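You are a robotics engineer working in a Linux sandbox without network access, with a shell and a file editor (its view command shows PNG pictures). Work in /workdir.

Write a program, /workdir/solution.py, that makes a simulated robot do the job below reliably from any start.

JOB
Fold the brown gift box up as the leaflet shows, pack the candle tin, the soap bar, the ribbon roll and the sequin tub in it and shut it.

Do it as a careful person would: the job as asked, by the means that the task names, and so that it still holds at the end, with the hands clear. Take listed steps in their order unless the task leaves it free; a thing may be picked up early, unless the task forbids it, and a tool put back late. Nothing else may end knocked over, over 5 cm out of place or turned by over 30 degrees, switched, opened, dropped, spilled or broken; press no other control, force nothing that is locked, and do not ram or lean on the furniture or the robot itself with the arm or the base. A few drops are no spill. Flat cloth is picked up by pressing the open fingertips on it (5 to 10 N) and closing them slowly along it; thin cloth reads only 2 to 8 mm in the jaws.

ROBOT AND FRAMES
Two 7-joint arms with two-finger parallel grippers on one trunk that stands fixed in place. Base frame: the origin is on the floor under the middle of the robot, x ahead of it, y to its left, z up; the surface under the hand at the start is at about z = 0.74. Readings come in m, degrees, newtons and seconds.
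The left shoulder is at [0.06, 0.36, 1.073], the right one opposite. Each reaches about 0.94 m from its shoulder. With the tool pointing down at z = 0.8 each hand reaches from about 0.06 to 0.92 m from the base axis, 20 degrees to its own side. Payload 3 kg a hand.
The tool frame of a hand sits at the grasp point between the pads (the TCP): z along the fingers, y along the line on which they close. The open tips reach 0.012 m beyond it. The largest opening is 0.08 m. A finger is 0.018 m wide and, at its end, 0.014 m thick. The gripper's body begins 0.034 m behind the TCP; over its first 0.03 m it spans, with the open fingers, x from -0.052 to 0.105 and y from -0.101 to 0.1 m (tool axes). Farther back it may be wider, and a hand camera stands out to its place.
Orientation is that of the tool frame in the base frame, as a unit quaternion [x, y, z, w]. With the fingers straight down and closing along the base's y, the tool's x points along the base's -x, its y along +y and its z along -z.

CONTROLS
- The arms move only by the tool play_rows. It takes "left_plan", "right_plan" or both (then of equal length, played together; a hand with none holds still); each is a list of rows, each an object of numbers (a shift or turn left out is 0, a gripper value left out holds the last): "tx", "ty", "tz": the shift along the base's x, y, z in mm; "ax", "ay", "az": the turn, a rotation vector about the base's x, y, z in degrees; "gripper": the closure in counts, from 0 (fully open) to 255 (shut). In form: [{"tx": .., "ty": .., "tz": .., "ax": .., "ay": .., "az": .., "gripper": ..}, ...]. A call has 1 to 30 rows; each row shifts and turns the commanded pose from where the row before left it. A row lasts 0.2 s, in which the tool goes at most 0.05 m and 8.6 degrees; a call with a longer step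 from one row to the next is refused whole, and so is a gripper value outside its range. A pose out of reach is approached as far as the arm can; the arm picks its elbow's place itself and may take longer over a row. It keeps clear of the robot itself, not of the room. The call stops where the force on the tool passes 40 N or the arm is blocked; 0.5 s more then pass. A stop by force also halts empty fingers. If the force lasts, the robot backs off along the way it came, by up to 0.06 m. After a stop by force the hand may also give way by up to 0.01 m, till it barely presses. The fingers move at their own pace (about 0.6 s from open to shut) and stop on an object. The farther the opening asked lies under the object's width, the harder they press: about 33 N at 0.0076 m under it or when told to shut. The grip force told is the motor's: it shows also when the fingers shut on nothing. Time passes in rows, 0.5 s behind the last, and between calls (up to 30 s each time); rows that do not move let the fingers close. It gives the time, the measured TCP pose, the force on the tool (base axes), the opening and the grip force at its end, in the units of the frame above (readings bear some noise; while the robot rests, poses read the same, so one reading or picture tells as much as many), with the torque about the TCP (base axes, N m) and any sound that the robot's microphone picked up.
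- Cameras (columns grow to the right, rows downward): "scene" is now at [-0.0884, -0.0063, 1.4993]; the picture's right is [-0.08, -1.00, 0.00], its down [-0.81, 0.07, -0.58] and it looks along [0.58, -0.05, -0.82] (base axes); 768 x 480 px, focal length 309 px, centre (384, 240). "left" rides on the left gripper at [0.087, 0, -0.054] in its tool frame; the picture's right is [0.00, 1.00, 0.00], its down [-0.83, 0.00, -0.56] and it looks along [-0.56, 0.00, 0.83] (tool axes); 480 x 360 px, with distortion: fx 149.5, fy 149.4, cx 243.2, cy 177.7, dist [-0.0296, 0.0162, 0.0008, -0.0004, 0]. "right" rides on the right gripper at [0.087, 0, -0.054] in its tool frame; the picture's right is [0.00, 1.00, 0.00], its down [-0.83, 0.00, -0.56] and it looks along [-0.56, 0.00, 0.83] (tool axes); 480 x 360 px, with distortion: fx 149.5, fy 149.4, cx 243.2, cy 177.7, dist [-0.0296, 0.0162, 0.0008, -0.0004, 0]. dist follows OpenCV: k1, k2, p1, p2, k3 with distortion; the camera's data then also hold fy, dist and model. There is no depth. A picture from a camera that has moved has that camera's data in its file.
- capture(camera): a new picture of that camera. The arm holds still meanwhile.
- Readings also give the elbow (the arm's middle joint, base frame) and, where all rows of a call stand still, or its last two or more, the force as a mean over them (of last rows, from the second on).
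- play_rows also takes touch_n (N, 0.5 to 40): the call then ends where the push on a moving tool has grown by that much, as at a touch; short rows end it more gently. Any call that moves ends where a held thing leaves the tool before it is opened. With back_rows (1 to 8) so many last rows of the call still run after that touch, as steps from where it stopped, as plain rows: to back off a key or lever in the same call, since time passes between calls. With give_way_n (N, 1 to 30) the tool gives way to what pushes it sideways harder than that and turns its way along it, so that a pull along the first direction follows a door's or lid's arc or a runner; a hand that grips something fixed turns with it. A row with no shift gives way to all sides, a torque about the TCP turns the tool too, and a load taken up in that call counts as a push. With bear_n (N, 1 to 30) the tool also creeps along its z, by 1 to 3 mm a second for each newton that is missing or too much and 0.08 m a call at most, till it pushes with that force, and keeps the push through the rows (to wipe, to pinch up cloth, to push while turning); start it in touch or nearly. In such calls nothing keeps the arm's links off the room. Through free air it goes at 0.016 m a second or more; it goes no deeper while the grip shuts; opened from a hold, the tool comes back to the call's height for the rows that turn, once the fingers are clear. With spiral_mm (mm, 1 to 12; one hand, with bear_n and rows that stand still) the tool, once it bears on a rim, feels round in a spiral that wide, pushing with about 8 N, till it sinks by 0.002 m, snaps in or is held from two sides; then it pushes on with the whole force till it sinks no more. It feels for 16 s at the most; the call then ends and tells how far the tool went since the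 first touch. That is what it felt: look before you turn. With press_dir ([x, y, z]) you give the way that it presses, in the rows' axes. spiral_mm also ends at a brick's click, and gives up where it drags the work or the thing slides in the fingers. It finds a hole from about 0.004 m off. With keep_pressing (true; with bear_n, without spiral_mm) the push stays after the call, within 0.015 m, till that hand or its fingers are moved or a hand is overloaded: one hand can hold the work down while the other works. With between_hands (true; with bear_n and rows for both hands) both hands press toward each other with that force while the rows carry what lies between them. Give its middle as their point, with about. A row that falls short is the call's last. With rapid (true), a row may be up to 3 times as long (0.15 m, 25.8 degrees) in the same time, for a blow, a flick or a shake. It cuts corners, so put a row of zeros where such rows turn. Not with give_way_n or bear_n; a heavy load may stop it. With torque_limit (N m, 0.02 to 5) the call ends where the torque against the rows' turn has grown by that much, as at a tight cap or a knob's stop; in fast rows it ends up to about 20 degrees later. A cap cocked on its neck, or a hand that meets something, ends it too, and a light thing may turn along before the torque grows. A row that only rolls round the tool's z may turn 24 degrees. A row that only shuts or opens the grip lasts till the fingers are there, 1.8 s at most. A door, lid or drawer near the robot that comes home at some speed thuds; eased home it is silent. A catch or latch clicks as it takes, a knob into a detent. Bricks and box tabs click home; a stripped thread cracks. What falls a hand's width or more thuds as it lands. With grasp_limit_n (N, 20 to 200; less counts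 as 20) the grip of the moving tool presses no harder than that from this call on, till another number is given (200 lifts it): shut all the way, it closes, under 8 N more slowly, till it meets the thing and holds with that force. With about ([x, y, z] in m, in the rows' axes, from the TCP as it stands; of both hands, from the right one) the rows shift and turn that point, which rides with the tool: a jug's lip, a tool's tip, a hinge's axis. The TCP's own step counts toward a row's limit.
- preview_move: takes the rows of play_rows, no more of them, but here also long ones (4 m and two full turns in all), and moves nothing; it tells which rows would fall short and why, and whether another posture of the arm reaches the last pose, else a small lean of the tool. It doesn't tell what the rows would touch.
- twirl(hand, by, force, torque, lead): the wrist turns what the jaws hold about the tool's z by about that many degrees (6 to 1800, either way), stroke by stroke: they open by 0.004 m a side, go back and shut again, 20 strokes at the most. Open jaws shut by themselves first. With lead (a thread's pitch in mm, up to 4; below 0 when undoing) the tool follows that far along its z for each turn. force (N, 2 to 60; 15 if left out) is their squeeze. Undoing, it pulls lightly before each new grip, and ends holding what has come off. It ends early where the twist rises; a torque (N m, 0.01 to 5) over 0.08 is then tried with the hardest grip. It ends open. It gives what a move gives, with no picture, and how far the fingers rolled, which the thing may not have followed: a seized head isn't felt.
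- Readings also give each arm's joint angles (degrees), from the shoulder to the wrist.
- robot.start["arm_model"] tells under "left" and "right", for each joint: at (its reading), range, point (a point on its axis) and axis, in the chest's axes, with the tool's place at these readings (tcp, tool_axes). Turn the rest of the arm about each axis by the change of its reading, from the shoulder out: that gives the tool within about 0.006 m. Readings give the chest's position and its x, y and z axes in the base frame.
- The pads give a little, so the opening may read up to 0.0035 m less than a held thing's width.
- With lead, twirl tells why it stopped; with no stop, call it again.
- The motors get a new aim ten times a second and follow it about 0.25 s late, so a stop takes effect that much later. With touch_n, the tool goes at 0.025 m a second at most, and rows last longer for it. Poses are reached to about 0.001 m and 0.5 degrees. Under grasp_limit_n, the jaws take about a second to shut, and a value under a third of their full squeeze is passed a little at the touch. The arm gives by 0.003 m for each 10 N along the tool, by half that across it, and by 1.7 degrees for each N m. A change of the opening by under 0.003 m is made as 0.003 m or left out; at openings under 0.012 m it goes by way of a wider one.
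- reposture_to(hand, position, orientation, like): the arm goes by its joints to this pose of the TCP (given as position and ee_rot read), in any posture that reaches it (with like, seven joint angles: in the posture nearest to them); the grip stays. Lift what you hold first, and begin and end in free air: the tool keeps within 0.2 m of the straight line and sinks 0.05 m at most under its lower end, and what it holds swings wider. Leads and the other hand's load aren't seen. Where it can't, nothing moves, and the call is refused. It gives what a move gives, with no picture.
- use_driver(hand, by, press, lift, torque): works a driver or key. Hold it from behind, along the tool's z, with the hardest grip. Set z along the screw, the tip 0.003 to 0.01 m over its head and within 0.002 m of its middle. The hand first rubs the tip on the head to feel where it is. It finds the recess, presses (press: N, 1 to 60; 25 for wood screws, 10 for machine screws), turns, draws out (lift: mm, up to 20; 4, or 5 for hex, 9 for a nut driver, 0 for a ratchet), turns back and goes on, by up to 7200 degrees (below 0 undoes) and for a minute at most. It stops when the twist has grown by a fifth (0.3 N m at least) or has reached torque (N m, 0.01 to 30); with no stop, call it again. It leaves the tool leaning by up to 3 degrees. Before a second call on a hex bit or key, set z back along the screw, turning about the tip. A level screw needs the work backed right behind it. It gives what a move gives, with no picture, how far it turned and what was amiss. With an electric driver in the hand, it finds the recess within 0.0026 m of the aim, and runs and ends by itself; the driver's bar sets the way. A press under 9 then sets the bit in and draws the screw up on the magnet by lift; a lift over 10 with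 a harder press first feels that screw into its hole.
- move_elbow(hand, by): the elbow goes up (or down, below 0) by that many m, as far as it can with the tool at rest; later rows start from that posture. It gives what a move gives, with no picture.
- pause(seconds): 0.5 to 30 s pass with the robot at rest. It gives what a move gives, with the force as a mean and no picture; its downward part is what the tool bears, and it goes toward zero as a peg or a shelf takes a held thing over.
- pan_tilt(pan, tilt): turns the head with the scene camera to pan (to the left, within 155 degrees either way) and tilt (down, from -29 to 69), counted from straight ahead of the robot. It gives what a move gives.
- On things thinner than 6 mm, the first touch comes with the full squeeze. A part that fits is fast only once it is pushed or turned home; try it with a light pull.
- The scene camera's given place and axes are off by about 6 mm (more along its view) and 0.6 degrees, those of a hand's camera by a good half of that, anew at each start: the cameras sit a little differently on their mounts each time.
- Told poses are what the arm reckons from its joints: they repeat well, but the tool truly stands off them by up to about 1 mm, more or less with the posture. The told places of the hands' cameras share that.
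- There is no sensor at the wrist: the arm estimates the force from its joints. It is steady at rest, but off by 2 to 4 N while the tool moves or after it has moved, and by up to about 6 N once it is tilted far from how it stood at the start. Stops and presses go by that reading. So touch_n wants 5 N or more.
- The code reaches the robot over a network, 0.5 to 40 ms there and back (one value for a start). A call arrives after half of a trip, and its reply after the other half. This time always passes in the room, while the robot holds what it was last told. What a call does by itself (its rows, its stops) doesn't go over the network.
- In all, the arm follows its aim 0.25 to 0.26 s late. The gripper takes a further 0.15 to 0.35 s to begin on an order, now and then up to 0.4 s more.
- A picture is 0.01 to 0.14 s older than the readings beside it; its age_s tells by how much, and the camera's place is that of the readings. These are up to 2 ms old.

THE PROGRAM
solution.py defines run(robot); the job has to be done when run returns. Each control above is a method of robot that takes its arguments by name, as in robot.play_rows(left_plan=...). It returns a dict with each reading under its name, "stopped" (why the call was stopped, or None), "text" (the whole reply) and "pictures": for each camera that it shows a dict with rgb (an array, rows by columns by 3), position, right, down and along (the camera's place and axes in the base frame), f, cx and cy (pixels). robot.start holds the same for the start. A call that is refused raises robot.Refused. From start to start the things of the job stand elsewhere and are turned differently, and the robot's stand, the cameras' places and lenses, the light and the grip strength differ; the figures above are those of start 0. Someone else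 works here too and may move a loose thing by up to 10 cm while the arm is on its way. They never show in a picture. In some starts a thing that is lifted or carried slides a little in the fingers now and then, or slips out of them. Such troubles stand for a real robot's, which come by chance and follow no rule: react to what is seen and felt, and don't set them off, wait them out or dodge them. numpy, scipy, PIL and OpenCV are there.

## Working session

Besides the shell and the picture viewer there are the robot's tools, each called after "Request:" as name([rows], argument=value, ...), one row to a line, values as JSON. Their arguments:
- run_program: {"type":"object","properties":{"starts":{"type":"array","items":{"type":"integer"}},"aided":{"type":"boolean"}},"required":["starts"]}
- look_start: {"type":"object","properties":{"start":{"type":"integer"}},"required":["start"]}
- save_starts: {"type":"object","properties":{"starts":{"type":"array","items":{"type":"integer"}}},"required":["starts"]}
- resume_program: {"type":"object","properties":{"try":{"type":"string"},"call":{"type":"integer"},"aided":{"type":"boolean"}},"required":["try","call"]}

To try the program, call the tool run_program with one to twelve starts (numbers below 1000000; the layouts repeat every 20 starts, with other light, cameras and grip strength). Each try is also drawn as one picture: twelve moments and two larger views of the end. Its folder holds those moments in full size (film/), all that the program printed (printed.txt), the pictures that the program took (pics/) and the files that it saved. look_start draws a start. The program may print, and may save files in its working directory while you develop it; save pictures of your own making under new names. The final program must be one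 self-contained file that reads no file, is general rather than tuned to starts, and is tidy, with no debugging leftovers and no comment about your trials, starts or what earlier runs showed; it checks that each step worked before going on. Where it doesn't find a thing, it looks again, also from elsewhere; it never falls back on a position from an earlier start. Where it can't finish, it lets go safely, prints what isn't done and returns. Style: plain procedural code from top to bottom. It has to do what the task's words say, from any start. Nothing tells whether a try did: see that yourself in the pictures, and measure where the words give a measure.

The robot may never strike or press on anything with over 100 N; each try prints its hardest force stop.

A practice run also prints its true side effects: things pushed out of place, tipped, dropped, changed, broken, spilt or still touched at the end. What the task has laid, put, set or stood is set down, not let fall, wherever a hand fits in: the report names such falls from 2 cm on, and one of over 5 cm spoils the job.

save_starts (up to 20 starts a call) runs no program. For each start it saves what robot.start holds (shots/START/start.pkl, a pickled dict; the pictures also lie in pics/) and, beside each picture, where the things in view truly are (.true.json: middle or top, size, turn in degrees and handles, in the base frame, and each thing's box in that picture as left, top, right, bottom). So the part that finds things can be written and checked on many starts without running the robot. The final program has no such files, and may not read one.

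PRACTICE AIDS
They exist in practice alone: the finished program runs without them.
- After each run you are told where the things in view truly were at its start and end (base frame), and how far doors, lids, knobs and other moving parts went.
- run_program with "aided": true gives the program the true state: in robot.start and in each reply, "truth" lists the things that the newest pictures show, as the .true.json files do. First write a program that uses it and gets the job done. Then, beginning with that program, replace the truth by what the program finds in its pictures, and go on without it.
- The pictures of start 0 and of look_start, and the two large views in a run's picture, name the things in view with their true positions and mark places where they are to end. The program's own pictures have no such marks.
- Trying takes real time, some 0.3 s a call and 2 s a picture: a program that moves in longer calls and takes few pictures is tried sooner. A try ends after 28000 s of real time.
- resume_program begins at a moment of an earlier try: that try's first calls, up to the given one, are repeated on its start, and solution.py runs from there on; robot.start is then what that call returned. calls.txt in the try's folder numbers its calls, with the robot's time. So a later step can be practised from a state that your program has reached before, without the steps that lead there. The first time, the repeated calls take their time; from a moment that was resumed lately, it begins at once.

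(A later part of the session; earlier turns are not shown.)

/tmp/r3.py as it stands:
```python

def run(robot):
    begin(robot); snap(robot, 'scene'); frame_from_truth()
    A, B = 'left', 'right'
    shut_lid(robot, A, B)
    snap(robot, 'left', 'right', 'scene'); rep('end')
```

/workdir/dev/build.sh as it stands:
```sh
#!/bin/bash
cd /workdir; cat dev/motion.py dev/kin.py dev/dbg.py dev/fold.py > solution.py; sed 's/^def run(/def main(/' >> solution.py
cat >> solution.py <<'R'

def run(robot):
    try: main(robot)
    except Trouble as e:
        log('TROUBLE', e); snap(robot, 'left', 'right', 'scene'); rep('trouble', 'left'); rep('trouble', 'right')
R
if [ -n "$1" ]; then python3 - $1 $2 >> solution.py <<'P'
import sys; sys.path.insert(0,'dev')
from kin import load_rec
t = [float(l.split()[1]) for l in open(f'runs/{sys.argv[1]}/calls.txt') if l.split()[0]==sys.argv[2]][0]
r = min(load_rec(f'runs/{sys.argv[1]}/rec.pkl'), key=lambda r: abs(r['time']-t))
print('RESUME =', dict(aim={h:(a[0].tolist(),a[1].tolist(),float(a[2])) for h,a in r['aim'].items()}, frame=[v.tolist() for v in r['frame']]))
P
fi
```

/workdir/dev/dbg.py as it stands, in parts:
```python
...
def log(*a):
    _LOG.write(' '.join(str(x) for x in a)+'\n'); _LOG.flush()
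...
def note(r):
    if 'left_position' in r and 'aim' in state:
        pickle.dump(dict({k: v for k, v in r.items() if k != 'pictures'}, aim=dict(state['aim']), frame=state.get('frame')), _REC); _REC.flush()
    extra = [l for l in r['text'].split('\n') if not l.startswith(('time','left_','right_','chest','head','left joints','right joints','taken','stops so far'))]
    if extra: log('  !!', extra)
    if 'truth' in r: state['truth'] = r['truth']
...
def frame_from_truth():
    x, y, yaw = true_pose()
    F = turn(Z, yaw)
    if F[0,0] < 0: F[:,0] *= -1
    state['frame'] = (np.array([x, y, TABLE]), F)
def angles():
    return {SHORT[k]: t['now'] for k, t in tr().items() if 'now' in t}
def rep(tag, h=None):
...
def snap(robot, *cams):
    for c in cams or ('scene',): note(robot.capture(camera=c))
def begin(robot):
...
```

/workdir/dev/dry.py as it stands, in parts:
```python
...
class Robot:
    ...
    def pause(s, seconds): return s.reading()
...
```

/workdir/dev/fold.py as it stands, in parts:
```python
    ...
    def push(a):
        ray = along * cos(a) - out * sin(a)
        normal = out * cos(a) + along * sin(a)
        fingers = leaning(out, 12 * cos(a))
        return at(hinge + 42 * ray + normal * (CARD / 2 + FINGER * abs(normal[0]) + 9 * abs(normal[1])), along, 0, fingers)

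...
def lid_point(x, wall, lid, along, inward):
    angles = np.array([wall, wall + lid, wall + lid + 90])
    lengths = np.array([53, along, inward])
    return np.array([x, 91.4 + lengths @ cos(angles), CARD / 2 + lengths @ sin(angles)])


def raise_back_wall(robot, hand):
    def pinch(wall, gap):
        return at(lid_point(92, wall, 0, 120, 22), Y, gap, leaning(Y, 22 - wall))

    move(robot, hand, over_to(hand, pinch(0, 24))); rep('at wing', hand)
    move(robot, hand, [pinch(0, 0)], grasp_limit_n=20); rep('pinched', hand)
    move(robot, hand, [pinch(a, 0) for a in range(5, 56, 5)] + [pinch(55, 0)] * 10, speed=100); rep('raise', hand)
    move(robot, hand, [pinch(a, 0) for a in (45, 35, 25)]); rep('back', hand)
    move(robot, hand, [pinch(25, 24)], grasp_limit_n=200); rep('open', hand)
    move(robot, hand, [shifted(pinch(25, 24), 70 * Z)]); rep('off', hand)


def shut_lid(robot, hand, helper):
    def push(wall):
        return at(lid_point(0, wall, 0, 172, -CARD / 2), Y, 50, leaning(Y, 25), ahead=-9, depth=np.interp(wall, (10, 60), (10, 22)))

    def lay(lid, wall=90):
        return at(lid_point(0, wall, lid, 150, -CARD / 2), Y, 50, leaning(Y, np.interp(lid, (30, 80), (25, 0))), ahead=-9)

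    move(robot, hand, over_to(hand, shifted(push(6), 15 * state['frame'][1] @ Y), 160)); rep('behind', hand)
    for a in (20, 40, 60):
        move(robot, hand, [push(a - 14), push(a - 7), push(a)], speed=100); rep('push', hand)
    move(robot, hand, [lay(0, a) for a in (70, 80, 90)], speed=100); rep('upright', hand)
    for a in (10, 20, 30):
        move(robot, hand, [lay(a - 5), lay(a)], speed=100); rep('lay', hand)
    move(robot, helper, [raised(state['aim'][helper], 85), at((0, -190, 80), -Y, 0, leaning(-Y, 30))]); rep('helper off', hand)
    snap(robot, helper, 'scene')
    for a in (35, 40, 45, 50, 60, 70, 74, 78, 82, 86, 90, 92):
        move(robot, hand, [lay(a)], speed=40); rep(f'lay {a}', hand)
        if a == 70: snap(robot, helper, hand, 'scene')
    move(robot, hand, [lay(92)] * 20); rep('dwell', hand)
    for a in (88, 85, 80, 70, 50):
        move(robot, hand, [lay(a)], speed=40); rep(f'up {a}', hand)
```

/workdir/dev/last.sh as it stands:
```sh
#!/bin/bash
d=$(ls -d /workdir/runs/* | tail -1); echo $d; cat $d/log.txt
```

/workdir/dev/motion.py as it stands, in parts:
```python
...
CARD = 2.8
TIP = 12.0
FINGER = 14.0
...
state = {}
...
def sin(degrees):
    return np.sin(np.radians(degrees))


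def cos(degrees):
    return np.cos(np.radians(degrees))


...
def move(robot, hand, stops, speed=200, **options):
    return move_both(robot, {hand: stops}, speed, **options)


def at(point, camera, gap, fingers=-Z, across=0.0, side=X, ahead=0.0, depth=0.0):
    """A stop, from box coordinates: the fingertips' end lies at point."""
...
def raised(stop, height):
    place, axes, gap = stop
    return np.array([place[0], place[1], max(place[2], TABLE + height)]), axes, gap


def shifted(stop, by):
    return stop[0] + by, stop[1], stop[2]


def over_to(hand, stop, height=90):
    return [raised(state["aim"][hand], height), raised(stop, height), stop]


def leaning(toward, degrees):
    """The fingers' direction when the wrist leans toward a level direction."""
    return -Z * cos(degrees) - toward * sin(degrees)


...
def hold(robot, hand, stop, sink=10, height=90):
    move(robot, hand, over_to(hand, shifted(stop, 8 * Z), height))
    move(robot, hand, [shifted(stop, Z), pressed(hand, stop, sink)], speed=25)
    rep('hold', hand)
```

```bash
cd /workdir && dev/last.sh | sed -e 's/ fw=90//; s/ in=90//; s/ top=90//; s/ [LR]s=89//g; s/ [LR]fe=[0-9]*//g'
```

```text
/workdir/runs/035_start8
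behind t=334.0 l [  1.  338.8  21. ] F[-1.1  1.9  1.5] w=49.9 Lw=89 Rw=89 flap=99 lid=-2 | box [-0.2  0.1  2. ] -3 0
push t=335.6 l [  0.4 311.5  71.6] F[-0.2  1.5 -0.5] w=49.9 Lw=89 Rw=89 flap=99 | box [-0.2  0.1  2. ] -2 0
push t=337.3 l [  0.5 271.1 135.9] F[-1.5  3.4  2.8] w=49.9 Lw=89 Rw=89 flap=99 lid=7 | box [-0.2  0.1  1. ] -2 0
push t=339.0 l [ -0.2 209.4 181.3] F[-1.8  2.8  0.1] w=49.9 Lw=89 Rw=89 flap=99 lid=23 | box [-0.2  0.1  2. ] -2 0
upright t=340.8 l [  0.9 106.3 210.6] F[-1.2  1.8 -1.2] w=49.9 Lw=89 Rw=89 flap=99 lid=22 | box [-0.2  0.1  2. ] -2 0
lay t=341.7 l [  0.6  80.1 208.3] F[-1.2  2.8  0.8] w=49.9 Lw=89 Rw=89 flap=99 lid=22 | box [-0.2  0.1  2. ] -2 0
lay t=342.6 l [  0.3  54.2 201.9] F[-1.6  1.7  1.6] w=49.9 Lw=89 Rw=89 flap=99 lid=22 | box [-0.2  0.1  2. ] -2 0
lay t=343.6 l [  1.   30.8 190.9] F[-1.2  3.   0.6] w=49.9 Lw=89 Rw=89 flap=99 lid=30 | box [-0.2  0.1  2. ] -2 0
helper off t=345.4 l [  0.8  30.7 191.1] F[-0.8  1.7  0.8] w=49.9 Lw=89 Rbe=90 Rw=89 bw=88 flap=99 lid=20 | box [ -1.8 -34.    2. ] -2 0
lay 35 t=346.4 l [  0.9  19.7 184.7] F[-1.3  0.4  1.2] w=49.9 Lbe=89 Lw=89 Rbe=90 Rw=89 bw=85 flap=99 lid=19 | box [ -1.7 -60.1   2. ] -2 0
lay 40 t=347.3 l [  1.7   9.2 176.5] F[0.3 1.1 0.7] w=49.9 Lw=89 Rw=89 bw=82 flap=99 lid=18 | box [ -1.6 -85.1   2. ] -2 0
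lay 45 t=348.2 l [  1.5  -0.9 170.1] F[-1.8  2.4  4.5] w=49.9 Lw=89 Rw=89 bw=78 flap=99 lid=20 | box [  -0.9 -102.1    1. ] -2 0
lay 50 t=349.2 l [  1.6 -11.5 162.7] F[-1.5 -0.1  7.1] w=49.9 Lw=89 Rbe=90 Rw=89 bw=74 flap=99 lid=32 | box [  -0.9 -102.1    1. ] -2 0
lay 60 t=350.5 l [  0.7 -26.  138.7] F[-1.6  1.9  0.7] w=49.9 Lbe=89 Lw=89 Rbe=90 Rw=89 bw=82 flap=99 lid=34 | box [  -0.8 -103.1    1. ] -2 0
lay 70 t=351.9 l [  1.  -39.1 116.9] F[-1.2  1.5 -0.2] w=49.9 Lbe=90 Lw=89 Rbe=90 Rw=89 bw=88 flap=99 lid=33 | box [  -1.3 -114.1    1. ] -2 0
lay 74 t=353.1 l [  0.7 -42.6 107.2] F[-0.5  1.7 -0.1] w=49.9 Lbe=90 Lw=89 Rbe=90 Rw=89 bw=90 flap=99 lid=33 | box [  -2.1 -120.1    1. ] -2 0
lay 78 t=354.0 l [  1.2 -44.6  97.2] F[-2.   0.3  0.2] w=49.9 Lbe=90 Lw=89 Rbe=90 Rw=89 bw=90 flap=99 lid=35 | box [  -1.8 -126.1    1. ] -2 0
lay 82 t=354.9 l [  1.5 -47.7  86.9] F[-2.1  2.6  0.9] w=49.9 Lbe=90 Lw=89 Rbe=90 Rw=89 bw=90 flap=99 lid=36 | box [  -2.5 -134.2    1. ] -2 0
lay 86 t=355.9 l [  2.8 -47.4  80.5] F[-1.2  5.4 10.1] w=49.9 Lbe=90 Lw=89 Rbe=90 Rw=89 bw=90 flap=101 lid=35 | box [  -1.3 -139.1    1. ] -2 0
lay 90 t=356.8 l [  3.9 -48.6  73.4] F[-0.9  9.  15. ] w=49.9 Lbe=90 Lw=89 Rbe=90 Rw=89 bw=90 flap=107 lid=34 | box [  -2.  -146.1    1. ] -2 0
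lay 92 t=357.5 l [  4.2 -48.3  69.1] F[ 0.9  9.5 17. ] w=49.9 Lbe=90 Lw=89 Rbe=90 Rw=89 bw=90 flap=110 lid=33 | box [  -1.8 -149.1    1. ] -2 0
dwell t=362.1 l [  3.6 -48.4  67.8] F[-0.4  9.2 16.3] w=49.9 Lbe=90 Lw=89 Rbe=90 Rw=89 bw=90 flap=111 lid=33 | box [  -1.8 -150.1    1. ] -2 0
up 88 t=363.0 l [  0.8 -48.9  71.5] F[-1.4  0.2 -2.2] w=49.9 Lbe=90 Lw=89 Rbe=90 Rw=89 bw=89 flap=105 lid=30 | box [  -3.4 -159.2    1. ] -2 0
up 85 t=363.7 l [  1.1 -48.7  79.2] F[-1.   1.9 -1. ] w=49.9 Lbe=89 Lw=89 Rbe=90 Rw=89 bw=76 lid=25 | box [  -4.  -191.3    1. ] -2 0
up 80 t=364.6 l [  1.5 -47.3  92.2] F[-2.2  1.7 -2.7] w=49.9 Lbe=88 Lw=89 Rbe=90 Rw=89 bw=66 lid=23 | box [  -3.1 -214.3    1. ] -2 0
up 70 t=366.0 l [  0.7 -39.  117. ] F[-3.1 -0.2 -0.2] w=49.9 Lbe=88 Lw=89 Rbe=90 Rw=89 bw=62 flap=100 lid=22 | box [  -4.  -215.3    1. ] -2 0
up 50 t=367.9 l [  1.2 -10.6 159.7] F[-0.4  0.5  1. ] w=49.9 Lbe=87 Lw=89 Rbe=90 Rw=89 bw=48 flap=100 lid=18 | box [  -3.  -216.3    1. ] -2 0
end t=367.9 Lbe=87 Lw=89 Rbe=90 Rw=89 bw=48 flap=100 lid=18 | box [  -3.  -216.3    1. ] -2 0
```

```bash
cd /workdir && python3 - <<'E'
s=open('/workdir/dev/fold.py').read()
s=s.replace("""    for a in (10, 20, 30):
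        move(robot, hand, [lay(a - 5), lay(a)], speed=100); rep('lay', hand)
    move(robot, helper, [raised(state['aim'][helper], 85), at((0, -190, 80), -Y, 0, leaning(-Y, 30))]); rep('helper off', hand)
""","""    for a in (10, 20, 30, 40, 50, 60, 65):
        move(robot, hand, [lay(a - 5), lay(a)], speed=100); rep('lay', hand)
    move(robot, helper, [at((0, -90, 58), -Y, 70, leaning(-Y, 45), ahead=9), at((0, -115, 62), -Y, 70, leaning(-Y, 45), ahead=9)], speed=30); rep('helper off', hand)
""").replace("(35, 40, 45, 50, 60, 70, 74,","(70, 74,").replace("""    move(robot, hand, over_to(hand, shifted(push(6)""","""    hold(robot, helper, at((0, -90, 56), -Y, 70, leaning(-Y, 45), ahead=9), sink=7, height=80); snap(robot, 'scene')
    move(robot, hand, over_to(hand, shifted(push(6)""")
open('/workdir/dev/fold.py','w').write(s)
E
dev/build.sh 033_start8 203 < /tmp/r3.py; python3 dev/dry.py 033_start8:203 | grep -v edge
```

```text
== start 033_start8:203
helper off  CLR 37 8.19 8.19
lay 70  CLR 40 8.19 8.19
lay 74  CLR 30 8.19 8.19
lay 78  CLR 21 8.19 8.19
lay 82  CLR 16 8.19 8.19
lay 86  CLR 15 8.20 8.19
lay 90  CLR 14 8.20 8.19
lay 92  CLR 15 8.20 8.19
dwell  CLR 15 8.20 8.19
up 88  CLR 14 8.20 8.19
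up 85  CLR 15 8.19 8.19
up 80  CLR 16 8.19 8.19
up 70  CLR 22 8.19 8.19
```

Request:
resume_program(try="033_start8", call=203, aided=true)

```text
start 8: the program ran to its end; ended at 369 s after 38 calls; force stops 0; side effects: fair box lid is still touched; picture: runs/036_start8/film.png
truly, at the start (base frame, m): brown gift box middle [0.542, -0.087, 0.741], turned -1.0 degrees; candle tin middle [0.615, -0.406, 0.753], turned -20.0 degrees; brown gift box inside top [0.542, -0.085, 0.743], turned -1.0 degrees; soap bar middle [0.544, -0.508, 0.752], turned -123.0 degrees; ribbon roll middle [0.587, 0.372, 0.75], turned 12.0 degrees; sequin tub middle [0.688, 0.34, 0.752], turned -95.0 degrees; brown gift box lid flap middle [0.548, 0.253, 0.741], turned to 0.0 degrees (shut 90.0, open 0.0); brown gift box lid middle [0.546, 0.144, 0.741], turned to 0.0 degrees (shut 90.0, open 0.0); brown gift box inner wall middle [0.54, -0.264, 0.741], turned to -0.0 degrees (shut 90.0, open 0.0); brown gift box left lid wing middle [0.433, 0.15, 0.741], turned to 0.0 degrees (shut 90.0, open 0.0); brown gift box wall top middle [0.54, -0.235, 0.741], turned to -0.0 degrees (shut 90.0, open 0.0); brown gift box front wall middle [0.541, -0.205, 0.741], turned to -0.0 degrees (shut 90.0, open 0.0); brown gift box right lid wing middle [0.659, 0.146, 0.741], turned to 0.0 degrees (shut 90.0, open 0.0); brown gift box back wall middle [0.544, 0.031, 0.741], turned to -0.0 degrees (shut 90.0, open 0.0); brown gift box left front ear middle [0.418, -0.202, 0.741], turned to -0.0 degrees (shut 90.0, open 0.0); brown gift box right front ear middle [0.664, -0.206, 0.741], turned to -0.0 degrees (shut 90.0, open 0.0)
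truly, at the end (base frame, m): brown gift box middle [0.498, -0.081, 0.741], turned -3.0 degrees; soap bar middle [0.544, -0.508, 0.752], turned -123.0 degrees; ribbon roll middle [0.587, 0.372, 0.75], turned 12.0 degrees; sequin tub middle [0.688, 0.34, 0.752], turned -95.0 degrees; brown gift box wall top middle [0.494, -0.17, 0.795], turned to 89.7 degrees (shut 90.0, open 0.0); brown gift box lid flap middle [0.496, -0.128, 0.884], turned to 98.7 degrees (shut 90.0, open 0.0); brown gift box front wall middle [0.494, -0.173, 0.768], turned to 89.5 degrees (shut 90.0, open 0.0); brown gift box inner wall middle [0.494, -0.166, 0.768], turned to 89.6 degrees (shut 90.0, open 0.0); brown gift box lid middle [0.499, -0.049, 0.849], turned to 59.0 degrees (shut 90.0, open 0.0); brown gift box right lid wing middle [0.591, -0.069, 0.835], turned to 89.0 degrees (shut 90.0, open 0.0); brown gift box left lid wing middle [0.406, -0.061, 0.835], turned to 88.7 degrees (shut 90.0, open 0.0); brown gift box left side middle [0.401, -0.077, 0.768], turned to 89.5 degrees (shut 90.0, open 0.0); brown gift box back wall middle [0.502, 0.014, 0.768], turned to 81.9 degrees (shut 90.0, open 0.0); gift box leaflet middle [0.93, -0.02, 0.873], turned -100.0 degrees
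truly, parts that move: brown gift box lid flap turns from 90 (shut) to 0 (open) degrees: 0 at the start, 0 to 99.2 on the way, 98.7 at the end; brown gift box lid turns from 90 (shut) to 0 (open) degrees: 0 at the start, -1.7 to 91.9 on the way, 59 at the end; brown gift box inner wall turns from 90 (shut) to 0 (open) degrees: -0 at the start, -0 to 89.6 on the way, 89.6 at the end; brown gift box left lid wing turns from 90 (shut) to 0 (open) degrees: 0 at the start, 0 to 88.9 on the way, 88.7 at the end; brown gift box wall top turns from 90 (shut) to 0 (open) degrees: -0 at the start, -0 to 89.7 on the way, 89.7 at the end; brown gift box front wall turns from 90 (shut) to 0 (open) degrees: -0 at the start, -0 to 89.5 on the way, 89.5 at the end; brown gift box right lid wing turns from 90 (shut) to 0 (open) degrees: 0 at the start, 0 to 89 on the way, 89 at the end; brown gift box back wall turns from 90 (shut) to 0 (open) degrees: -0 at the start, -0 to 90.5 on the way, 81.9 at the end
```

```bash
cd /workdir && dev/last.sh | sed -e 's/ fw=90//; s/ in=90//; s/ top=90//; s/ [LR]s=89//g; s/ [LR]fe=[0-9]*//g'
```

```text
/workdir/runs/036_start8
hold t=335.0 r [  0.7 -93.5  70.2] F[ 4.3  1.3 19.3] w=69.8 Rbe=91 Rw=89 flap=99 fw=89 lid=-2 | box [-2.2 -0.   2. ] -3 0
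behind t=337.4 l [  1.1 338.8  20.4] F[-2.7 -0.2  0.2] w=49.9 Lw=89 Rbe=91 Rw=89 flap=99 fw=89 lid=-2 | box [-2.2 -1.   2. ] -3 0
push t=338.9 l [  0.4 311.3  71.5] F[-2.3  1.   1. ] w=49.9 Lw=89 Rbe=91 Rw=89 flap=99 fw=89 | box [-2.2 -1.   2. ] -3 0
push t=340.6 l [  1.  271.2 135.8] F[-0.   3.  -0.3] w=49.9 Lw=89 Rbe=91 Rw=89 flap=99 fw=89 lid=6 | box [-2.2 -1.   2. ] -3 0
push t=342.4 l [  0.1 208.6 180.8] F[-0.4  2.8  0.8] w=49.9 Lw=89 Rw=89 bw=42 flap=99 lid=22 | box [-2.2 -1.   2. ] -3 1
upright t=344.1 l [  0.9 105.6 210.2] F[-1.4  3.   0.9] w=49.9 Lw=89 Rw=89 bw=74 flap=99 lid=21 | box [-2.2 -1.   3. ] -3 1
lay t=345.0 l [  0.7  80.7 207.8] F[-1.8  2.4  1.1] w=49.9 Lw=89 Rw=89 bw=81 flap=99 lid=21 | box [-2.2 -1.   2. ] -3 1
lay t=346.0 l [  1.   55.1 201.6] F[-1.5  1.   2. ] w=49.9 Lw=89 Rw=89 bw=89 flap=99 lid=20 | box [-2.2 -1.   2. ] -3 0
lay t=346.9 l [  0.5  31.3 191.1] F[-1.1  4.2  0.4] w=49.9 Lw=89 Rw=89 bw=90 flap=99 lid=29 | box [-2.2 -1.   3. ] -3 1
lay t=347.8 l [  0.6   9.3 177.6] F[-1.5  2.   1.4] w=49.9 Lw=89 Rw=89 bw=90 flap=99 lid=39 | box [-2.2 -1.   3. ] -3 1
lay t=348.8 l [  0.5 -10.2 159.5] F[-1.3  2.8  1.8] w=49.9 Lw=89 Rw=89 bw=90 flap=99 lid=50 | box [-2.2 -1.   2. ] -3 0
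lay t=349.7 l [  1.1 -26.3 140. ] F[-0.2  0.5  1.9] w=49.9 Lw=89 Rw=89 bw=90 flap=99 lid=60 | box [-2.2 -1.   2. ] -3 0
lay t=350.6 l [  0.7 -33.6 128.6] F[-1.3  1.   1.4] w=49.9 Lw=89 Rw=89 bw=90 flap=99 lid=65 | box [-2.2 -1.   2. ] -3 0
helper off t=352.5 l [  1.  -33.2 128.8] F[-1.5  1.7  0.7] w=49.9 Lw=89 Rw=89 bw=90 flap=99 lid=65 | box [-2.2 -1.   2. ] -3 0 CLR 36 8.19 8.19
lay 70 t=353.5 l [  0.7 -39.  117.4] F[-1.1  2.1  0.8] w=49.9 Lw=89 Rbe=91 Rw=89 bw=90 flap=99 lid=70 | box [-2.1 -2.   1. ] -3 0
lay 74 t=354.5 l [  0.1 -43.1 107.7] F[0.3 1.8 0.6] w=49.9 Lw=89 Rw=89 flap=99 lid=73 | box [-3.1 -4.1  1. ] -3 0 CLR 30 8.19 8.19
lay 78 t=355.5 l [  0.7 -45.9  97.1] F[-0.9  0.6  1.4] w=49.9 Lw=89 Rw=89 flap=99 lid=78 | box [-3.  -5.1  1. ] -3 0 CLR 22 8.19 8.19
lay 82 t=356.4 l [  0.8 -48.2  87.3] F[-1.   0.1  1.3] w=49.9 Lw=89 Rw=89 flap=99 lid=82 | box [-3.  -5.1  1. ] -3 0 CLR 16 8.19 8.19
lay 86 t=357.3 l [  1.2 -49.5  77.5] F[-1.7  0.8  0.4] w=49.9 Lw=89 Rw=89 flap=99 lid=86 | box [-3.  -5.1  1. ] -3 0 CLR 15 8.19 8.19
lay 90 t=358.3 l [  0.8 -49.6  66.7] F[-0.8  1.   0.8] w=49.9 Lw=89 Rw=89 flap=99 lid=90 | box [-3.  -5.1  1. ] -3 0 CLR 15 8.20 8.19
lay 92 t=359.0 l [  1.1 -49.7  62.3] F[-2.5  1.8  3.7] w=49.9 Lw=89 Rw=89 flap=99 lid=92 | box [-3.  -5.1  1. ] -3 0 CLR 15 8.20 8.19
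dwell t=363.6 l [  1.1 -49.7  62.3] F[-2.1  1.4  3.2] w=49.9 Ls=90 Lw=89 Rw=89 flap=99 lid=92 | box [-3.  -5.1  1. ] -3 0 CLR 15 8.20 8.19
up 88 t=364.5 l [  1.  -49.5  72.6] F[-1.8  1.  -3.6] w=49.9 Ls=90 Lw=89 Rw=89 flap=99 lid=88 | box [-3.  -5.1  1. ] -3 0 CLR 15 8.20 8.19
up 85 t=365.2 l [  0.9 -49.4  79.8] F[-1.6  1.5 -1.5] w=49.9 Ls=90 Lw=89 Rw=89 flap=99 lid=86 | box [-3.  -5.1  1. ] -3 0 CLR 15 8.19 8.19
up 80 t=366.1 l [  1.2 -47.   92.4] F[-2.4 -0.4 -0.5] w=49.9 Ls=90 Lw=89 Rw=89 flap=99 lid=83 | box [-3.  -5.1  1. ] -3 0 CLR 16 8.19 8.19
up 70 t=367.5 l [  1.  -39.3 116.9] F[0.9 1.  0.1] w=49.9 Ls=90 Lw=89 Rw=89 flap=99 lid=75 | box [-3.  -5.1  1. ] -3 0 CLR 23 8.19 8.19
up 50 t=369.4 l [  0.6 -11.2 159.8] F[-0.6  0.3 -0.7] w=49.9 Ls=90 Lw=89 Rw=89 flap=99 lid=59 | box [-3.  -5.1  1. ] -3 0
end t=369.4 Ls=90 Lw=89 Rw=89 bw=82 flap=99 lid=59 | box [-3.  -5.1  1. ] -3 0
```

```bash
cd /workdir && cat > /tmp/r4.py <<'E'

def run(robot):
    begin(robot); snap(robot, 'left'); frame_from_truth()
    A, B = 'left', 'right'
    H = np.array([56, 317.2, 1.4])
    def inside(a):
        p = H + 36*(Y*cos(a)+Z*sin(a)) + 1.4*(-Y*sin(a)+Z*cos(a))
        return at(p, -X, 0, -Z, FINGER, Y, 9)
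    def outside(a):
        p = H + 36*(Y*cos(a)+Z*sin(a)) - 1.4*(-Y*sin(a)+Z*cos(a))
        return at(p, -X, 0, -Z, -FINGER, Y, 9)
    def back(a, dwell):
        move(robot, A, over_to(A, inside(120), 70))
        move(robot, A, [inside(b) for b in np.linspace(110, a, 5)]); rep(f'pushed {a}')
        if dwell: robot.pause(seconds=dwell)
        move(robot, A, [inside(b) for b in np.linspace(a, 120, 6)]); rep(f'   after {a} {dwell}')
    def fore(a, dwell):
        move(robot, A, over_to(A, at(H+50*Y+8*Z, -X, 0, -Z, -FINGER, Y, 9), 70))
        move(robot, A, [at(H+30*Y+15*Z, -X, 0, -Z, -FINGER, Y, 9)]+[outside(b) for b in np.linspace(90, a, 5)], speed=60); rep(f'bent {a}')
        if dwell: robot.pause(seconds=dwell)
        move(robot, A, [outside(b) for b in np.linspace(a, 90, 4)]+[at(H+45*Y+30*Z, -X, 0, -Z, -FINGER, Y, 9)], speed=60); rep(f'   after {a} {dwell}')
    for a, d in ((80,0),(80,5),(60,0),(60,5),(30,0),(30,5),(3,0),(3,20)): back(a, d)
    for a, d in ((92,0),(92,3),(92,30),(120,0),(120,3),(120,30)): fore(a, d)
E
dev/build.sh 031_start8 193 < /tmp/r4.py; python3 dev/dry.py 031_start8:193 | grep -v edge | awk '{print $(NF-2)}' | sort -n | head -3; grep -h "done\|bent" runs/009*/log.txt runs/013*/log.txt | cut -c1-170 | head -20
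```

```text
==
19
19
```

Request:
resume_program(try="031_start8", call=193, aided=true)

```text
start 8: the program ran to its end; ended at 488 s after 51 calls; force stops 0; side effects: fair box lid is still touched; picture: runs/037_start8/film.png
truly, at the start (base frame, m): brown gift box middle [0.542, -0.087, 0.741], turned -1.0 degrees; candle tin middle [0.615, -0.406, 0.753], turned -20.0 degrees; brown gift box inside top [0.542, -0.085, 0.743], turned -1.0 degrees; soap bar middle [0.544, -0.508, 0.752], turned -123.0 degrees; ribbon roll middle [0.587, 0.372, 0.75], turned 12.0 degrees; sequin tub middle [0.688, 0.34, 0.752], turned -95.0 degrees; brown gift box lid flap middle [0.548, 0.253, 0.741], turned to 0.0 degrees (shut 90.0, open 0.0); brown gift box lid middle [0.546, 0.144, 0.741], turned to 0.0 degrees (shut 90.0, open 0.0); brown gift box inner wall middle [0.54, -0.264, 0.741], turned to -0.0 degrees (shut 90.0, open 0.0); brown gift box left lid wing middle [0.433, 0.15, 0.741], turned to 0.0 degrees (shut 90.0, open 0.0); brown gift box wall top middle [0.54, -0.235, 0.741], turned to -0.0 degrees (shut 90.0, open 0.0); brown gift box front wall middle [0.541, -0.205, 0.741], turned to -0.0 degrees (shut 90.0, open 0.0); brown gift box right lid wing middle [0.659, 0.146, 0.741], turned to 0.0 degrees (shut 90.0, open 0.0); brown gift box back wall middle [0.544, 0.031, 0.741], turned to -0.0 degrees (shut 90.0, open 0.0); brown gift box left front ear middle [0.418, -0.202, 0.741], turned to -0.0 degrees (shut 90.0, open 0.0); brown gift box right front ear middle [0.664, -0.206, 0.741], turned to -0.0 degrees (shut 90.0, open 0.0)
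truly, at the end (base frame, m): brown gift box middle [0.502, -0.076, 0.742], turned -2.0 degrees; candle tin middle [0.615, -0.406, 0.753], turned -20.0 degrees; brown gift box inside top [0.502, -0.074, 0.743], turned -2.0 degrees; soap bar middle [0.544, -0.508, 0.752], turned -123.0 degrees; ribbon roll middle [0.587, 0.372, 0.75], turned 12.0 degrees; sequin tub middle [0.688, 0.34, 0.752], turned -95.0 degrees; brown gift box back wall middle [0.507, 0.043, 0.741], turned to -0.0 degrees (shut 90.0, open 0.0); brown gift box lid flap middle [0.516, 0.256, 0.758], turned to 48.6 degrees (shut 90.0, open 0.0); brown gift box left back ear middle [0.438, 0.017, 0.768], turned to 87.0 degrees (shut 90.0, open 0.0); brown gift box right back ear middle [0.573, 0.009, 0.768], turned to 90.8 degrees (shut 90.0, open 0.0); brown gift box lid middle [0.512, 0.155, 0.741], turned to 0.0 degrees (shut 90.0, open 0.0); brown gift box right lid wing middle [0.604, 0.155, 0.762], turned to 89.3 degrees (shut 90.0, open 0.0); brown gift box left lid wing middle [0.419, 0.163, 0.762], turned to 88.8 degrees (shut 90.0, open 0.0); brown gift box right side middle [0.599, -0.08, 0.768], turned to 89.2 degrees (shut 90.0, open 0.0); brown gift box left side middle [0.405, -0.072, 0.768], turned to 89.2 degrees (shut 90.0, open 0.0); brown gift box inner wall middle [0.498, -0.16, 0.768], turned to 89.7 degrees (shut 90.0, open 0.0)
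truly, parts that move: brown gift box lid flap turns from 90 (shut) to 0 (open) degrees: 0 at the start, 0 to 118.2 on the way, 48.6 at the end; brown gift box lid turns from 90 (shut) to 0 (open) degrees: 0 at the start, 0 to 0 on the way, 0 at the end; brown gift box inner wall turns from 90 (shut) to 0 (open) degrees: -0 at the start, -0 to 89.7 on the way, 89.7 at the end; brown gift box left lid wing turns from 90 (shut) to 0 (open) degrees: 0 at the start, 0 to 88.9 on the way, 88.8 at the end; brown gift box wall top turns from 90 (shut) to 0 (open) degrees: -0 at the start, -0 to -0 on the way, -0 at the end; brown gift box front wall turns from 90 (shut) to 0 (open) degrees: -0 at the start, -0 to -0 on the way, -0 at the end; brown gift box right lid wing turns from 90 (shut) to 0 (open) degrees: 0 at the start, 0 to 89.3 on the way, 89.3 at the end; brown gift box back wall turns from 90 (shut) to 0 (open) degrees: -0 at the start, -0 to -0 on the way, -0 at the end
```

```bash
cd /workdir && dev/last.sh | sed -e 's/ fw=90//; s/ in=90//; s/ top=90//; s/ [LR]s=89//g; s/ [LR][fb]e=[0-9]*//g; s/|.*//'
```

```text
/workdir/runs/037_start8
pushed 80 t=315.0 Lw=89 Rw=89 flap=80 
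   after 80 0 t=316.8 Lw=89 Rw=89 flap=80 
pushed 80 t=319.4 Lw=89 Rw=89 flap=80 
   after 80 5 t=326.7 Lw=89 Rw=89 flap=80 
pushed 60 t=329.4 Lw=89 Rw=89 flap=61 
   after 60 0 t=331.1 Lw=89 Rw=89 flap=79 
pushed 60 t=333.8 Lw=89 Rw=89 flap=61 
   after 60 5 t=341.0 Lw=89 Rw=89 flap=79 
pushed 30 t=343.7 Lw=89 Rw=89 flap=31 
   after 30 0 t=345.4 Lw=89 Rw=89 flap=62 
pushed 30 t=348.1 Lw=89 Rw=89 flap=31 
   after 30 5 t=355.3 Lw=89 Rw=89 flap=56 
pushed 3 t=358.0 Lw=89 Rw=89 flap=3 
   after 3 0 t=359.7 Lw=89 Rw=89 flap=34 
pushed 3 t=362.4 Lw=89 Rw=89 flap=3 
   after 3 20 t=384.6 Lw=89 Rw=89 flap=28 
bent 92 t=388.7 Lw=89 Rw=89 flap=91 
   after 92 0 t=390.8 Lw=89 Rw=89 flap=47 
bent 92 t=394.5 Lw=89 Rw=89 flap=90 
   after 92 3 t=400.2 Lw=89 Rw=89 flap=47 
bent 92 t=403.8 Lw=89 Rw=89 flap=91 
   after 92 30 t=436.5 Lw=89 Rw=89 flap=47 
bent 120 t=440.1 Lw=89 Rw=89 flap=118 
   after 120 0 t=442.3 Lw=89 Rw=89 flap=48 
bent 120 t=446.0 Lw=89 Rw=89 flap=118 
   after 120 3 t=451.6 Lw=89 Rw=89 flap=49 
bent 120 t=455.3 Lw=89 Rw=89 flap=118 
   after 120 30 t=487.9 Lw=89 Rw=89 flap=49 
```

```bash
cd /workdir && python3 - <<'E'
s=open('/workdir/dev/fold.py').read()
s=s[:s.index('def raise_back_wall')]+'''def shut_lid(robot, hand, helper):
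    def scoop(angle, radius):
        return at((0, 91.4 + radius * cos(angle), radius * sin(angle)), Y, 0, leaning(Y, 30), ahead=-9)

    def lay(lid, along=150):
        return at(lid_point(0, 90, lid, along, -CARD / 2), Y, 0, leaning(Y, 30), ahead=-9)

    def straddle(lid, behind=0, lean=14, gap=80):
        point = lid_point(0, 90, lid, (80 * cos(104 - lid) - 1.4 - behind) / sin(lid), -CARD / 2)
        return at(point, -X, gap, leaning(Y, 90 - lid + lean), gap / 2, -Y)

    def front(y, z):
        return at((0, y, z), Y, 70, leaning(-Y, 60), ahead=-9)

    hold(robot, helper, front(-90, 56), sink=7, height=80); snap(robot, 'scene', helper)
    move(robot, hand, over_to(hand, scoop(3.5, 262), 80)); rep('behind', hand)
    for a in ((4, 238), (12, 235), (20, 232), (35, 223), (50, 212), (65, 204), (78, 203), (90, 203)):
        move(robot, hand, [scoop(*a)], speed=100); rep('push', hand)
    for a in (10, 20, 30, 40, 50, 60):
        move(robot, hand, [lay(a - 5), lay(a)], speed=100); rep('lay', hand)
    for s in (straddle(62, -50, 2, 0), straddle(64, 12, 2), straddle(64, 12), straddle(64, 0)):
        move(robot, hand, [s], speed=60); rep('straddle', hand)
    snap(robot, hand, helper, 'scene')
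    move(robot, helper, [front(-90, 59), front(-130, 62), front(-130, 76)], speed=40); rep('helper off', hand)
    move(robot, hand, [straddle(72)], speed=60); rep('ready', hand)
    snap(robot, helper)
    for p in ((-112, 72), (-99, 63), (-87, 60)):
        move(robot, helper, [front(*p)], speed=30); rep('tuck', helper)
    snap(robot, helper)
    for a in (74, 76, 78):
        move(robot, hand, [straddle(a)]); rep(f'lay {a}', hand)
    move(robot, helper, [front(-110, 62)], speed=30); rep('tucked', helper)
    snap(robot, helper)
    for a in (82, 86, 90, 92, 94):
        move(robot, hand, [straddle(a)], speed=40); rep(f'lay {a}', hand)
    move(robot, hand, [straddle(94)] * 15); rep('dwell', hand)
    for a in (88, 80):
        move(robot, hand, [straddle(a, 5)], speed=40); rep(f'up {a}', hand)
    move(robot, hand, [raised(straddle(80, 15), 170)])
    snap(robot, hand, helper)
    for _ in range(3):
        state['reading'] = robot.pause(seconds=10); note(state['reading']); rep('wait'); log(angles())
'''
open('/workdir/dev/fold.py','w').write(s)
E
n=$(tail -1 runs/037_start8/calls.txt | cut -d' ' -f1); echo $n; dev/build.sh 037_start8 $n < /tmp/r3.py; python3 dev/dry.py 037_start8:$n | grep -v edge
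```

```text
244
== start 037_start8:244
straddle  CLR 34 8.10 8.23
straddle  CLR 39 8.10 8.23
```

Request:
resume_program(try="037_start8", call=244, aided=true)

```text
start 8: the program ran to its end; ended at 572 s after 56 calls; force stops 0; side effects: none; picture: runs/038_start8/film.png
truly, at the start (base frame, m): brown gift box middle [0.542, -0.087, 0.741], turned -1.0 degrees; candle tin middle [0.615, -0.406, 0.753], turned -20.0 degrees; brown gift box inside top [0.542, -0.085, 0.743], turned -1.0 degrees; soap bar middle [0.544, -0.508, 0.752], turned -123.0 degrees; ribbon roll middle [0.587, 0.372, 0.75], turned 12.0 degrees; sequin tub middle [0.688, 0.34, 0.752], turned -95.0 degrees; brown gift box lid flap middle [0.548, 0.253, 0.741], turned to 0.0 degrees (shut 90.0, open 0.0); brown gift box lid middle [0.546, 0.144, 0.741], turned to 0.0 degrees (shut 90.0, open 0.0); brown gift box inner wall middle [0.54, -0.264, 0.741], turned to -0.0 degrees (shut 90.0, open 0.0); brown gift box left lid wing middle [0.433, 0.15, 0.741], turned to 0.0 degrees (shut 90.0, open 0.0); brown gift box wall top middle [0.54, -0.235, 0.741], turned to -0.0 degrees (shut 90.0, open 0.0); brown gift box front wall middle [0.541, -0.205, 0.741], turned to -0.0 degrees (shut 90.0, open 0.0); brown gift box right lid wing middle [0.659, 0.146, 0.741], turned to 0.0 degrees (shut 90.0, open 0.0); brown gift box back wall middle [0.544, 0.031, 0.741], turned to -0.0 degrees (shut 90.0, open 0.0); brown gift box left front ear middle [0.418, -0.202, 0.741], turned to -0.0 degrees (shut 90.0, open 0.0); brown gift box right front ear middle [0.664, -0.206, 0.741], turned to -0.0 degrees (shut 90.0, open 0.0)
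truly, at the end (base frame, m): brown gift box middle [0.501, -0.076, 0.741], turned -2.0 degrees; brown gift box inside top [0.501, -0.075, 0.743], turned -2.0 degrees; soap bar middle [0.544, -0.508, 0.752], turned -123.0 degrees; ribbon roll middle [0.587, 0.372, 0.75], turned 12.0 degrees; sequin tub middle [0.688, 0.34, 0.752], turned -95.0 degrees; brown gift box wall top middle [0.498, -0.165, 0.795], turned to 89.6 degrees (shut 90.0, open 0.0); brown gift box front wall middle [0.497, -0.168, 0.768], turned to 89.5 degrees (shut 90.0, open 0.0); brown gift box inner wall middle [0.498, -0.161, 0.768], turned to 89.6 degrees (shut 90.0, open 0.0); brown gift box left front ear middle [0.43, -0.162, 0.768], turned to 89.6 degrees (shut 90.0, open 0.0); brown gift box right side middle [0.598, -0.08, 0.768], turned to 89.2 degrees (shut 90.0, open 0.0); brown gift box right back ear middle [0.572, 0.009, 0.768], turned to 90.9 degrees (shut 90.0, open 0.0); brown gift box left back ear middle [0.437, 0.016, 0.768], turned to 87.1 degrees (shut 90.0, open 0.0); brown gift box left side middle [0.404, -0.072, 0.768], turned to 89.2 degrees (shut 90.0, open 0.0); brown gift box back wall middle [0.506, 0.042, 0.742], turned to 1.2 degrees (shut 90.0, open 0.0); brown gift box lid middle [0.51, 0.142, 0.788], turned to 30.7 degrees (shut 90.0, open 0.0); brown gift box right lid wing middle [0.602, 0.13, 0.808], turned to 89.4 degrees (shut 90.0, open 0.0)
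truly, parts that move: brown gift box lid flap turns from 90 (shut) to 0 (open) degrees: 0 at the start, 0 to 118.2 on the way, 112.8 at the end; brown gift box lid turns from 90 (shut) to 0 (open) degrees: 0 at the start, 0 to 103.3 on the way, 30.7 at the end; brown gift box inner wall turns from 90 (shut) to 0 (open) degrees: -0 at the start, -0 to 89.7 on the way, 89.6 at the end; brown gift box left lid wing turns from 90 (shut) to 0 (open) degrees: 0 at the start, 0 to 92.1 on the way, 88.9 at the end; brown gift box wall top turns from 90 (shut) to 0 (open) degrees: -0 at the start, -0 to 89.6 on the way, 89.6 at the end; brown gift box front wall turns from 90 (shut) to 0 (open) degrees: -0 at the start, -0 to 90.3 on the way, 89.5 at the end; brown gift box right lid wing turns from 90 (shut) to 0 (open) degrees: 0 at the start, 0 to 92 on the way, 89.4 at the end; brown gift box back wall turns from 90 (shut) to 0 (open) degrees: -0 at the start, -0 to 20.2 on the way, 1.2 at the end
```

```bash
cd /workdir && dev/last.sh | sed -e 's/ fw=90//; s/ in=90//; s/ top=90//; s/ [LR]s=89//g; s/ [LR][fb]e=[0-9]*//g; s/ [LR]w=89//g'
```

```text
/workdir/runs/038_start8
hold t=493.3 r [  0.1 -97.8  69.2] F[ 1.6 -0.1 24. ] w=69.8 flap=48 | box [-1.1 -0.5  2. ] -2 0
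behind t=496.9 l [ -0.3 367.9  21.7] F[-0.1  0.9  0. ] w=0.0 flap=48 | box [-1.1 -0.5  2. ] -2 0
push t=497.8 l [ -0.9 343.4  22.7] F[-1.   2.1 -0.9] w=0.0 flap=58 | box [-1.1 -0.5  2. ] -2 0
push t=498.7 l [ -1.  336.7  53.9] F[-1.7  1.8 -0.3] w=0.0 flap=58 lid=4 | box [-1.1 -0.5  2. ] -2 0
push t=499.6 l [ -0.8 324.8  85. ] F[-1.4  1.9 -1.7] w=0.0 flap=58 lid=9 | box [-1.1 -0.5  2. ] -2 0
push t=501.0 l [ -1.3 289.9 133.5] F[-1.9  2.3 -1.1] w=0.0 flap=50 lid=16 | box [-1.1 -0.5  2. ] -2 0
push t=502.1 l [ -1.3 243.1 168.4] F[-1.2  3.5  3.1] w=0.0 flap=50 lid=47 | box [-1.1 -0.5  1. ] -2 0
push t=503.2 l [ -0.5 192.7 190.4] F[-1.4  0.3  1.1] w=0.0 bw=15 flap=50 lid=63 | box [-1.1 -0.5  2. ] -2 0
push t=504.4 l [ -1.3 148.2 204.3] F[-2.   1.4 -1.5] w=0.0 bw=20 flap=50 lid=71 | box [-1.1 -0.5  3. ] -2 1
push t=505.5 l [ -1.3 106.5 208.7] F[-0.7  0.8  0.4] w=0.0 flap=50 lid=81 | box [-1.1 -0.5  2. ] -2 0
lay t=506.4 l [ -1.1  82.2 208. ] F[-1.   2.7  2.2] w=0.0 flap=50 lid=87 | box [-1.1 -0.5  2. ] -2 0
lay t=507.4 l [ -0.5  56.2 201.9] F[-0.5  0.8  2.1] w=0.0 flap=70 lid=90 | box [-1.1 -0.5  1. ] -2 0
lay t=508.3 l [ -1.2  32.8 191.3] F[-1.6  1.3  2.7] w=0.0 flap=78 lid=80 | box [-1.1 -0.5  1. ] -2 0
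lay t=509.2 l [ -1.1  11.6 176.3] F[-0.9  1.1  3.4] w=0.0 flap=102 lid=90 | box [-1.1 -0.5  1. ] -2 0
lay t=510.2 l [ -0.8  -8.6 163.1] F[-2.2  0.1 14.4] w=0.0 flap=112 lid=99 | box [-1.1 -0.5  1. ] -2 0
lay t=511.1 l [ -0.6 -24.6 150.4] F[-2.  -3.3 29.9] w=0.0 Lw=92 Rw=92 flap=113 lid=103 | box [-1.1 -0.5  1. ] -2 0
straddle t=514.0 l [ -1.6  -8.7 123.5] F[-2.3  0.8  0.9] w=0.0 bw=4 lid=45 | box [-1.1 -0.5  1. ] -2 0 CLR 32 8.10 8.23
straddle t=516.6 l [-1.2 86.5 70.3] F[-1.4  2.2 -1. ] w=80.0 bw=4 lid=42 | box [-1.1 -0.5  1. ] -2 0 CLR 38 8.10 8.23
straddle t=517.6 l [-1.6 83.7 62.3] F[ 0.5 -0.2 -1.7] w=80.0 lid=31 | box [-1.1 -0.5  1. ] -2 0
straddle t=518.6 l [-1.  72.  67.8] F[-1.   2.5 -1. ] w=80.0 lid=31 | box [-1.1 -0.5  2. ] -2 0
helper off t=521.2 l [-1.3 71.9 67.5] F[-0.7  1.5  0.3] w=80.0 lid=31 | box [-1.1 -0.5  1. ] -2 0
ready t=522.2 l [-1.2 67.  64.8] F[-0.7  0.9  0.2] w=80.0 lid=31 | box [-1.1 -0.5  1. ] -2 0
tuck t=523.6 r [   2.  -119.3   85.5] F[0.6 0.4 0.2] w=69.8 lid=31 | box [-1.1 -0.5  1. ] -2 0
tuck t=524.7 r [   1.8 -106.1   76.4] F[ 2.4  0.8 -2.6] w=69.8 lid=31 | box [-1.1 -0.5  1. ] -2 0
tuck t=525.8 r [  1.9 -93.8  73.3] F[ 1.1 -0.4 -1.8] w=69.8 lid=31 | box [-1.1 -0.5  1. ] -2 0
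lay 74 t=526.6 l [-0.9 66.1 64.8] F[-1.5  0.   1.9] w=80.0 lid=31 | box [-1.1 -0.5  1. ] -2 0
lay 76 t=527.3 l [-1.  65.1 63.7] F[-0.7  1.2  0. ] w=80.0 lid=31 | box [-1.1 -0.5  1. ] -2 0
lay 78 t=528.0 l [-1.2 63.9 63.1] F[-1.9  2.7 -1.8] w=80.0 lid=31 | box [-1.1 -0.5  1. ] -2 0
tucked t=529.4 r [   1.9 -116.8   75.7] F[ 1.1  2.6 -3.2] w=69.8 lid=31 | box [-1.1 -0.5  1. ] -2 0
lay 82 t=530.1 l [-0.9 61.9 61.2] F[-1.5  0.2  1.8] w=80.0 lid=31 | box [-1.1 -0.5  1. ] -2 0
lay 86 t=530.9 l [-0.5 60.  59.2] F[-0.9  1.2  2. ] w=80.0 lid=31 | box [-1.1 -0.5  1. ] -2 0
lay 90 t=531.7 l [-1.  57.6 57.2] F[-0.9  1.2  0.7] w=80.0 lid=31 | box [-1.1 -0.5  1. ] -2 0
lay 92 t=532.5 l [-0.7 57.6 56.2] F[ 0.2 -0.2  1.4] w=80.0 lid=31 | box [-1.1 -0.5  1. ] -2 0
lay 94 t=533.2 l [-0.5 56.9 54.6] F[-0.8  0.6 -0.9] w=80.0 lid=31 | box [-1.1 -0.5  1. ] -2 0
dwell t=536.7 l [-0.8 56.6 54.5] F[-0.6  0.5 -0.6] w=80.0 lid=31 | box [-1.1 -0.5  1. ] -2 0
up 88 t=537.7 l [-1.1 64.2 57.8] F[-0.3 -0.5 -0.8] w=80.0 lid=31 | box [-1.1 -0.5  1. ] -2 0
up 80 t=538.6 l [-0.7 67.7 61.3] F[-4.2  1.3 -0.7] w=80.0 lid=31 | box [-1.1 -0.5  1. ] -2 0
wait t=551.0 lid=31 | box [-1.1 -0.5  1. ] -2 0
{'top': 89.6, 'fw': 89.5, 'in': 89.6, 'Lfe': 89.6, 'Rs': 89.2, 'Rbe': 90.9, 'Lbe': 87.1, 'Ls': 89.2, 'bw': 1.2, 'lid': 30.7, 'Rw': 89.4}
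wait t=561.6 lid=31 | box [-1.1 -0.5  1. ] -2 0
{'top': 89.6, 'fw': 89.5, 'in': 89.6, 'Lfe': 89.6, 'Rs': 89.2, 'Rbe': 90.9, 'Lbe': 87.1, 'Ls': 89.2, 'bw': 1.2, 'lid': 30.7, 'Rw': 89.4}
wait t=572.1 lid=31 | box [-1.1 -0.5  1. ] -2 0
{'top': 89.6, 'fw': 89.5, 'in': 89.6, 'Lfe': 89.6, 'Rs': 89.2, 'Rbe': 90.9, 'Lbe': 87.1, 'Ls': 89.2, 'bw': 1.2, 'lid': 30.7, 'Rw': 89.4}
end t=572.1 lid=31 | box [-1.1 -0.5  1. ] -2 0
```

```bash
cd /workdir && python3 - <<'E'
s=open('/workdir/dev/fold.py').read()
a=s.index('def shut_lid'); b=s.index('    def straddle'); c=s.index("    hold(robot, helper, front(-90, 56)"); d=s.index("    snap(robot, hand, helper, 'scene')")
s=s[:a]+'''def front(y, z):
    return at((0, y, z), Y, 70, leaning(-Y, 60), ahead=-9)


def raise_back_wall(robot, hand):
    def pinch(wall, lid, gap):
        return at(lid_point(92, wall, lid, 95, 30), -Y, gap, leaning(Y, np.interp(wall + lid, (0, 105), (25, -50))), depth=TIP)

    move(robot, hand, over_to(hand, pinch(0, 0, 24))); rep('at wing', hand)
    move(robot, hand, [pinch(0, 0, 0)], grasp_limit_n=20); rep('pinched', hand)
    for a in (30, 60, 90):
        move(robot, hand, [pinch(b, b / 6, 0) for b in (a - 20, a - 10, a)], speed=100); rep('raise', hand)
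    move(robot, hand, [pinch(90, 15, 0)] * 12); snap(robot, 'scene', 'right'); rep('dwell', hand)
    move(robot, hand, [pinch(a, a / 9, 0) for a in (80, 70, 60, 50, 42)]); rep('back', hand)
    move(robot, hand, [pinch(42, 5, 24)], grasp_limit_n=200); rep('open', hand)
    place, axes, gap = state["aim"][hand]
    move(robot, hand, [(place - 70 * axes[:, 2], axes, gap)]); snap(robot, 'scene'); rep('off', hand)


def shut_lid(robot, hand, helper):
    def shelf(wall, lid):
        return at(lid_point(0, wall, lid, 161, -CARD / 2), -Y, 0, leaning(Y, np.interp(wall + lid, (30, 90), (60, 40))), ahead=9)

'''+s[b:s.index('    def front')]+'''    move(robot, hand, over_to(hand, shifted(shelf(12, 0), 55 * state['frame'][1] @ Y), 230) + [shelf(12, 0)]); rep('behind', hand)
    for a in ((24, 2), (36, 5), (48, 10), (60, 13), (70, 15), (80, 17), (90, 18), (90, 28), (90, 38), (90, 48)):
        move(robot, hand, [shelf(*a)], speed=100); rep('push', hand)
    for s in (straddle(52, -70, 2, 0), straddle(62, -40, 2, 0), straddle(64, 12, 2), straddle(64, 12), straddle(64, 0)):
        move(robot, hand, [s], speed=60); rep('straddle', hand)
'''+s[d:]
open('/workdir/dev/fold.py','w').write(s)
E
cat > /tmp/r3.py <<'E'

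def run(robot):
    begin(robot); snap(robot, 'scene'); frame_from_truth()
    A, B = 'left', 'right'
    hold(robot, B, front(-90, 56), sink=7, height=80); snap(robot, 'scene', B)
    raise_back_wall(robot, A)
    shut_lid(robot, A, B)
    snap(robot, 'left', 'right', 'scene'); rep('end')
E
dev/build.sh 037_start8 244 < /tmp/r3.py; python3 dev/dry.py 037_start8:244 | grep -v edge
```

```text
== start 037_start8:244
raise  LIM 1 l7
raise  LIM 0 l7
raise  CLR -6 5.8 5.8 LIM 0 l7
dwell  CLR -8 5.8 5.8 LIM 0 l7
back  CLR 17 5.8 5.8 LIM 2 l7
```

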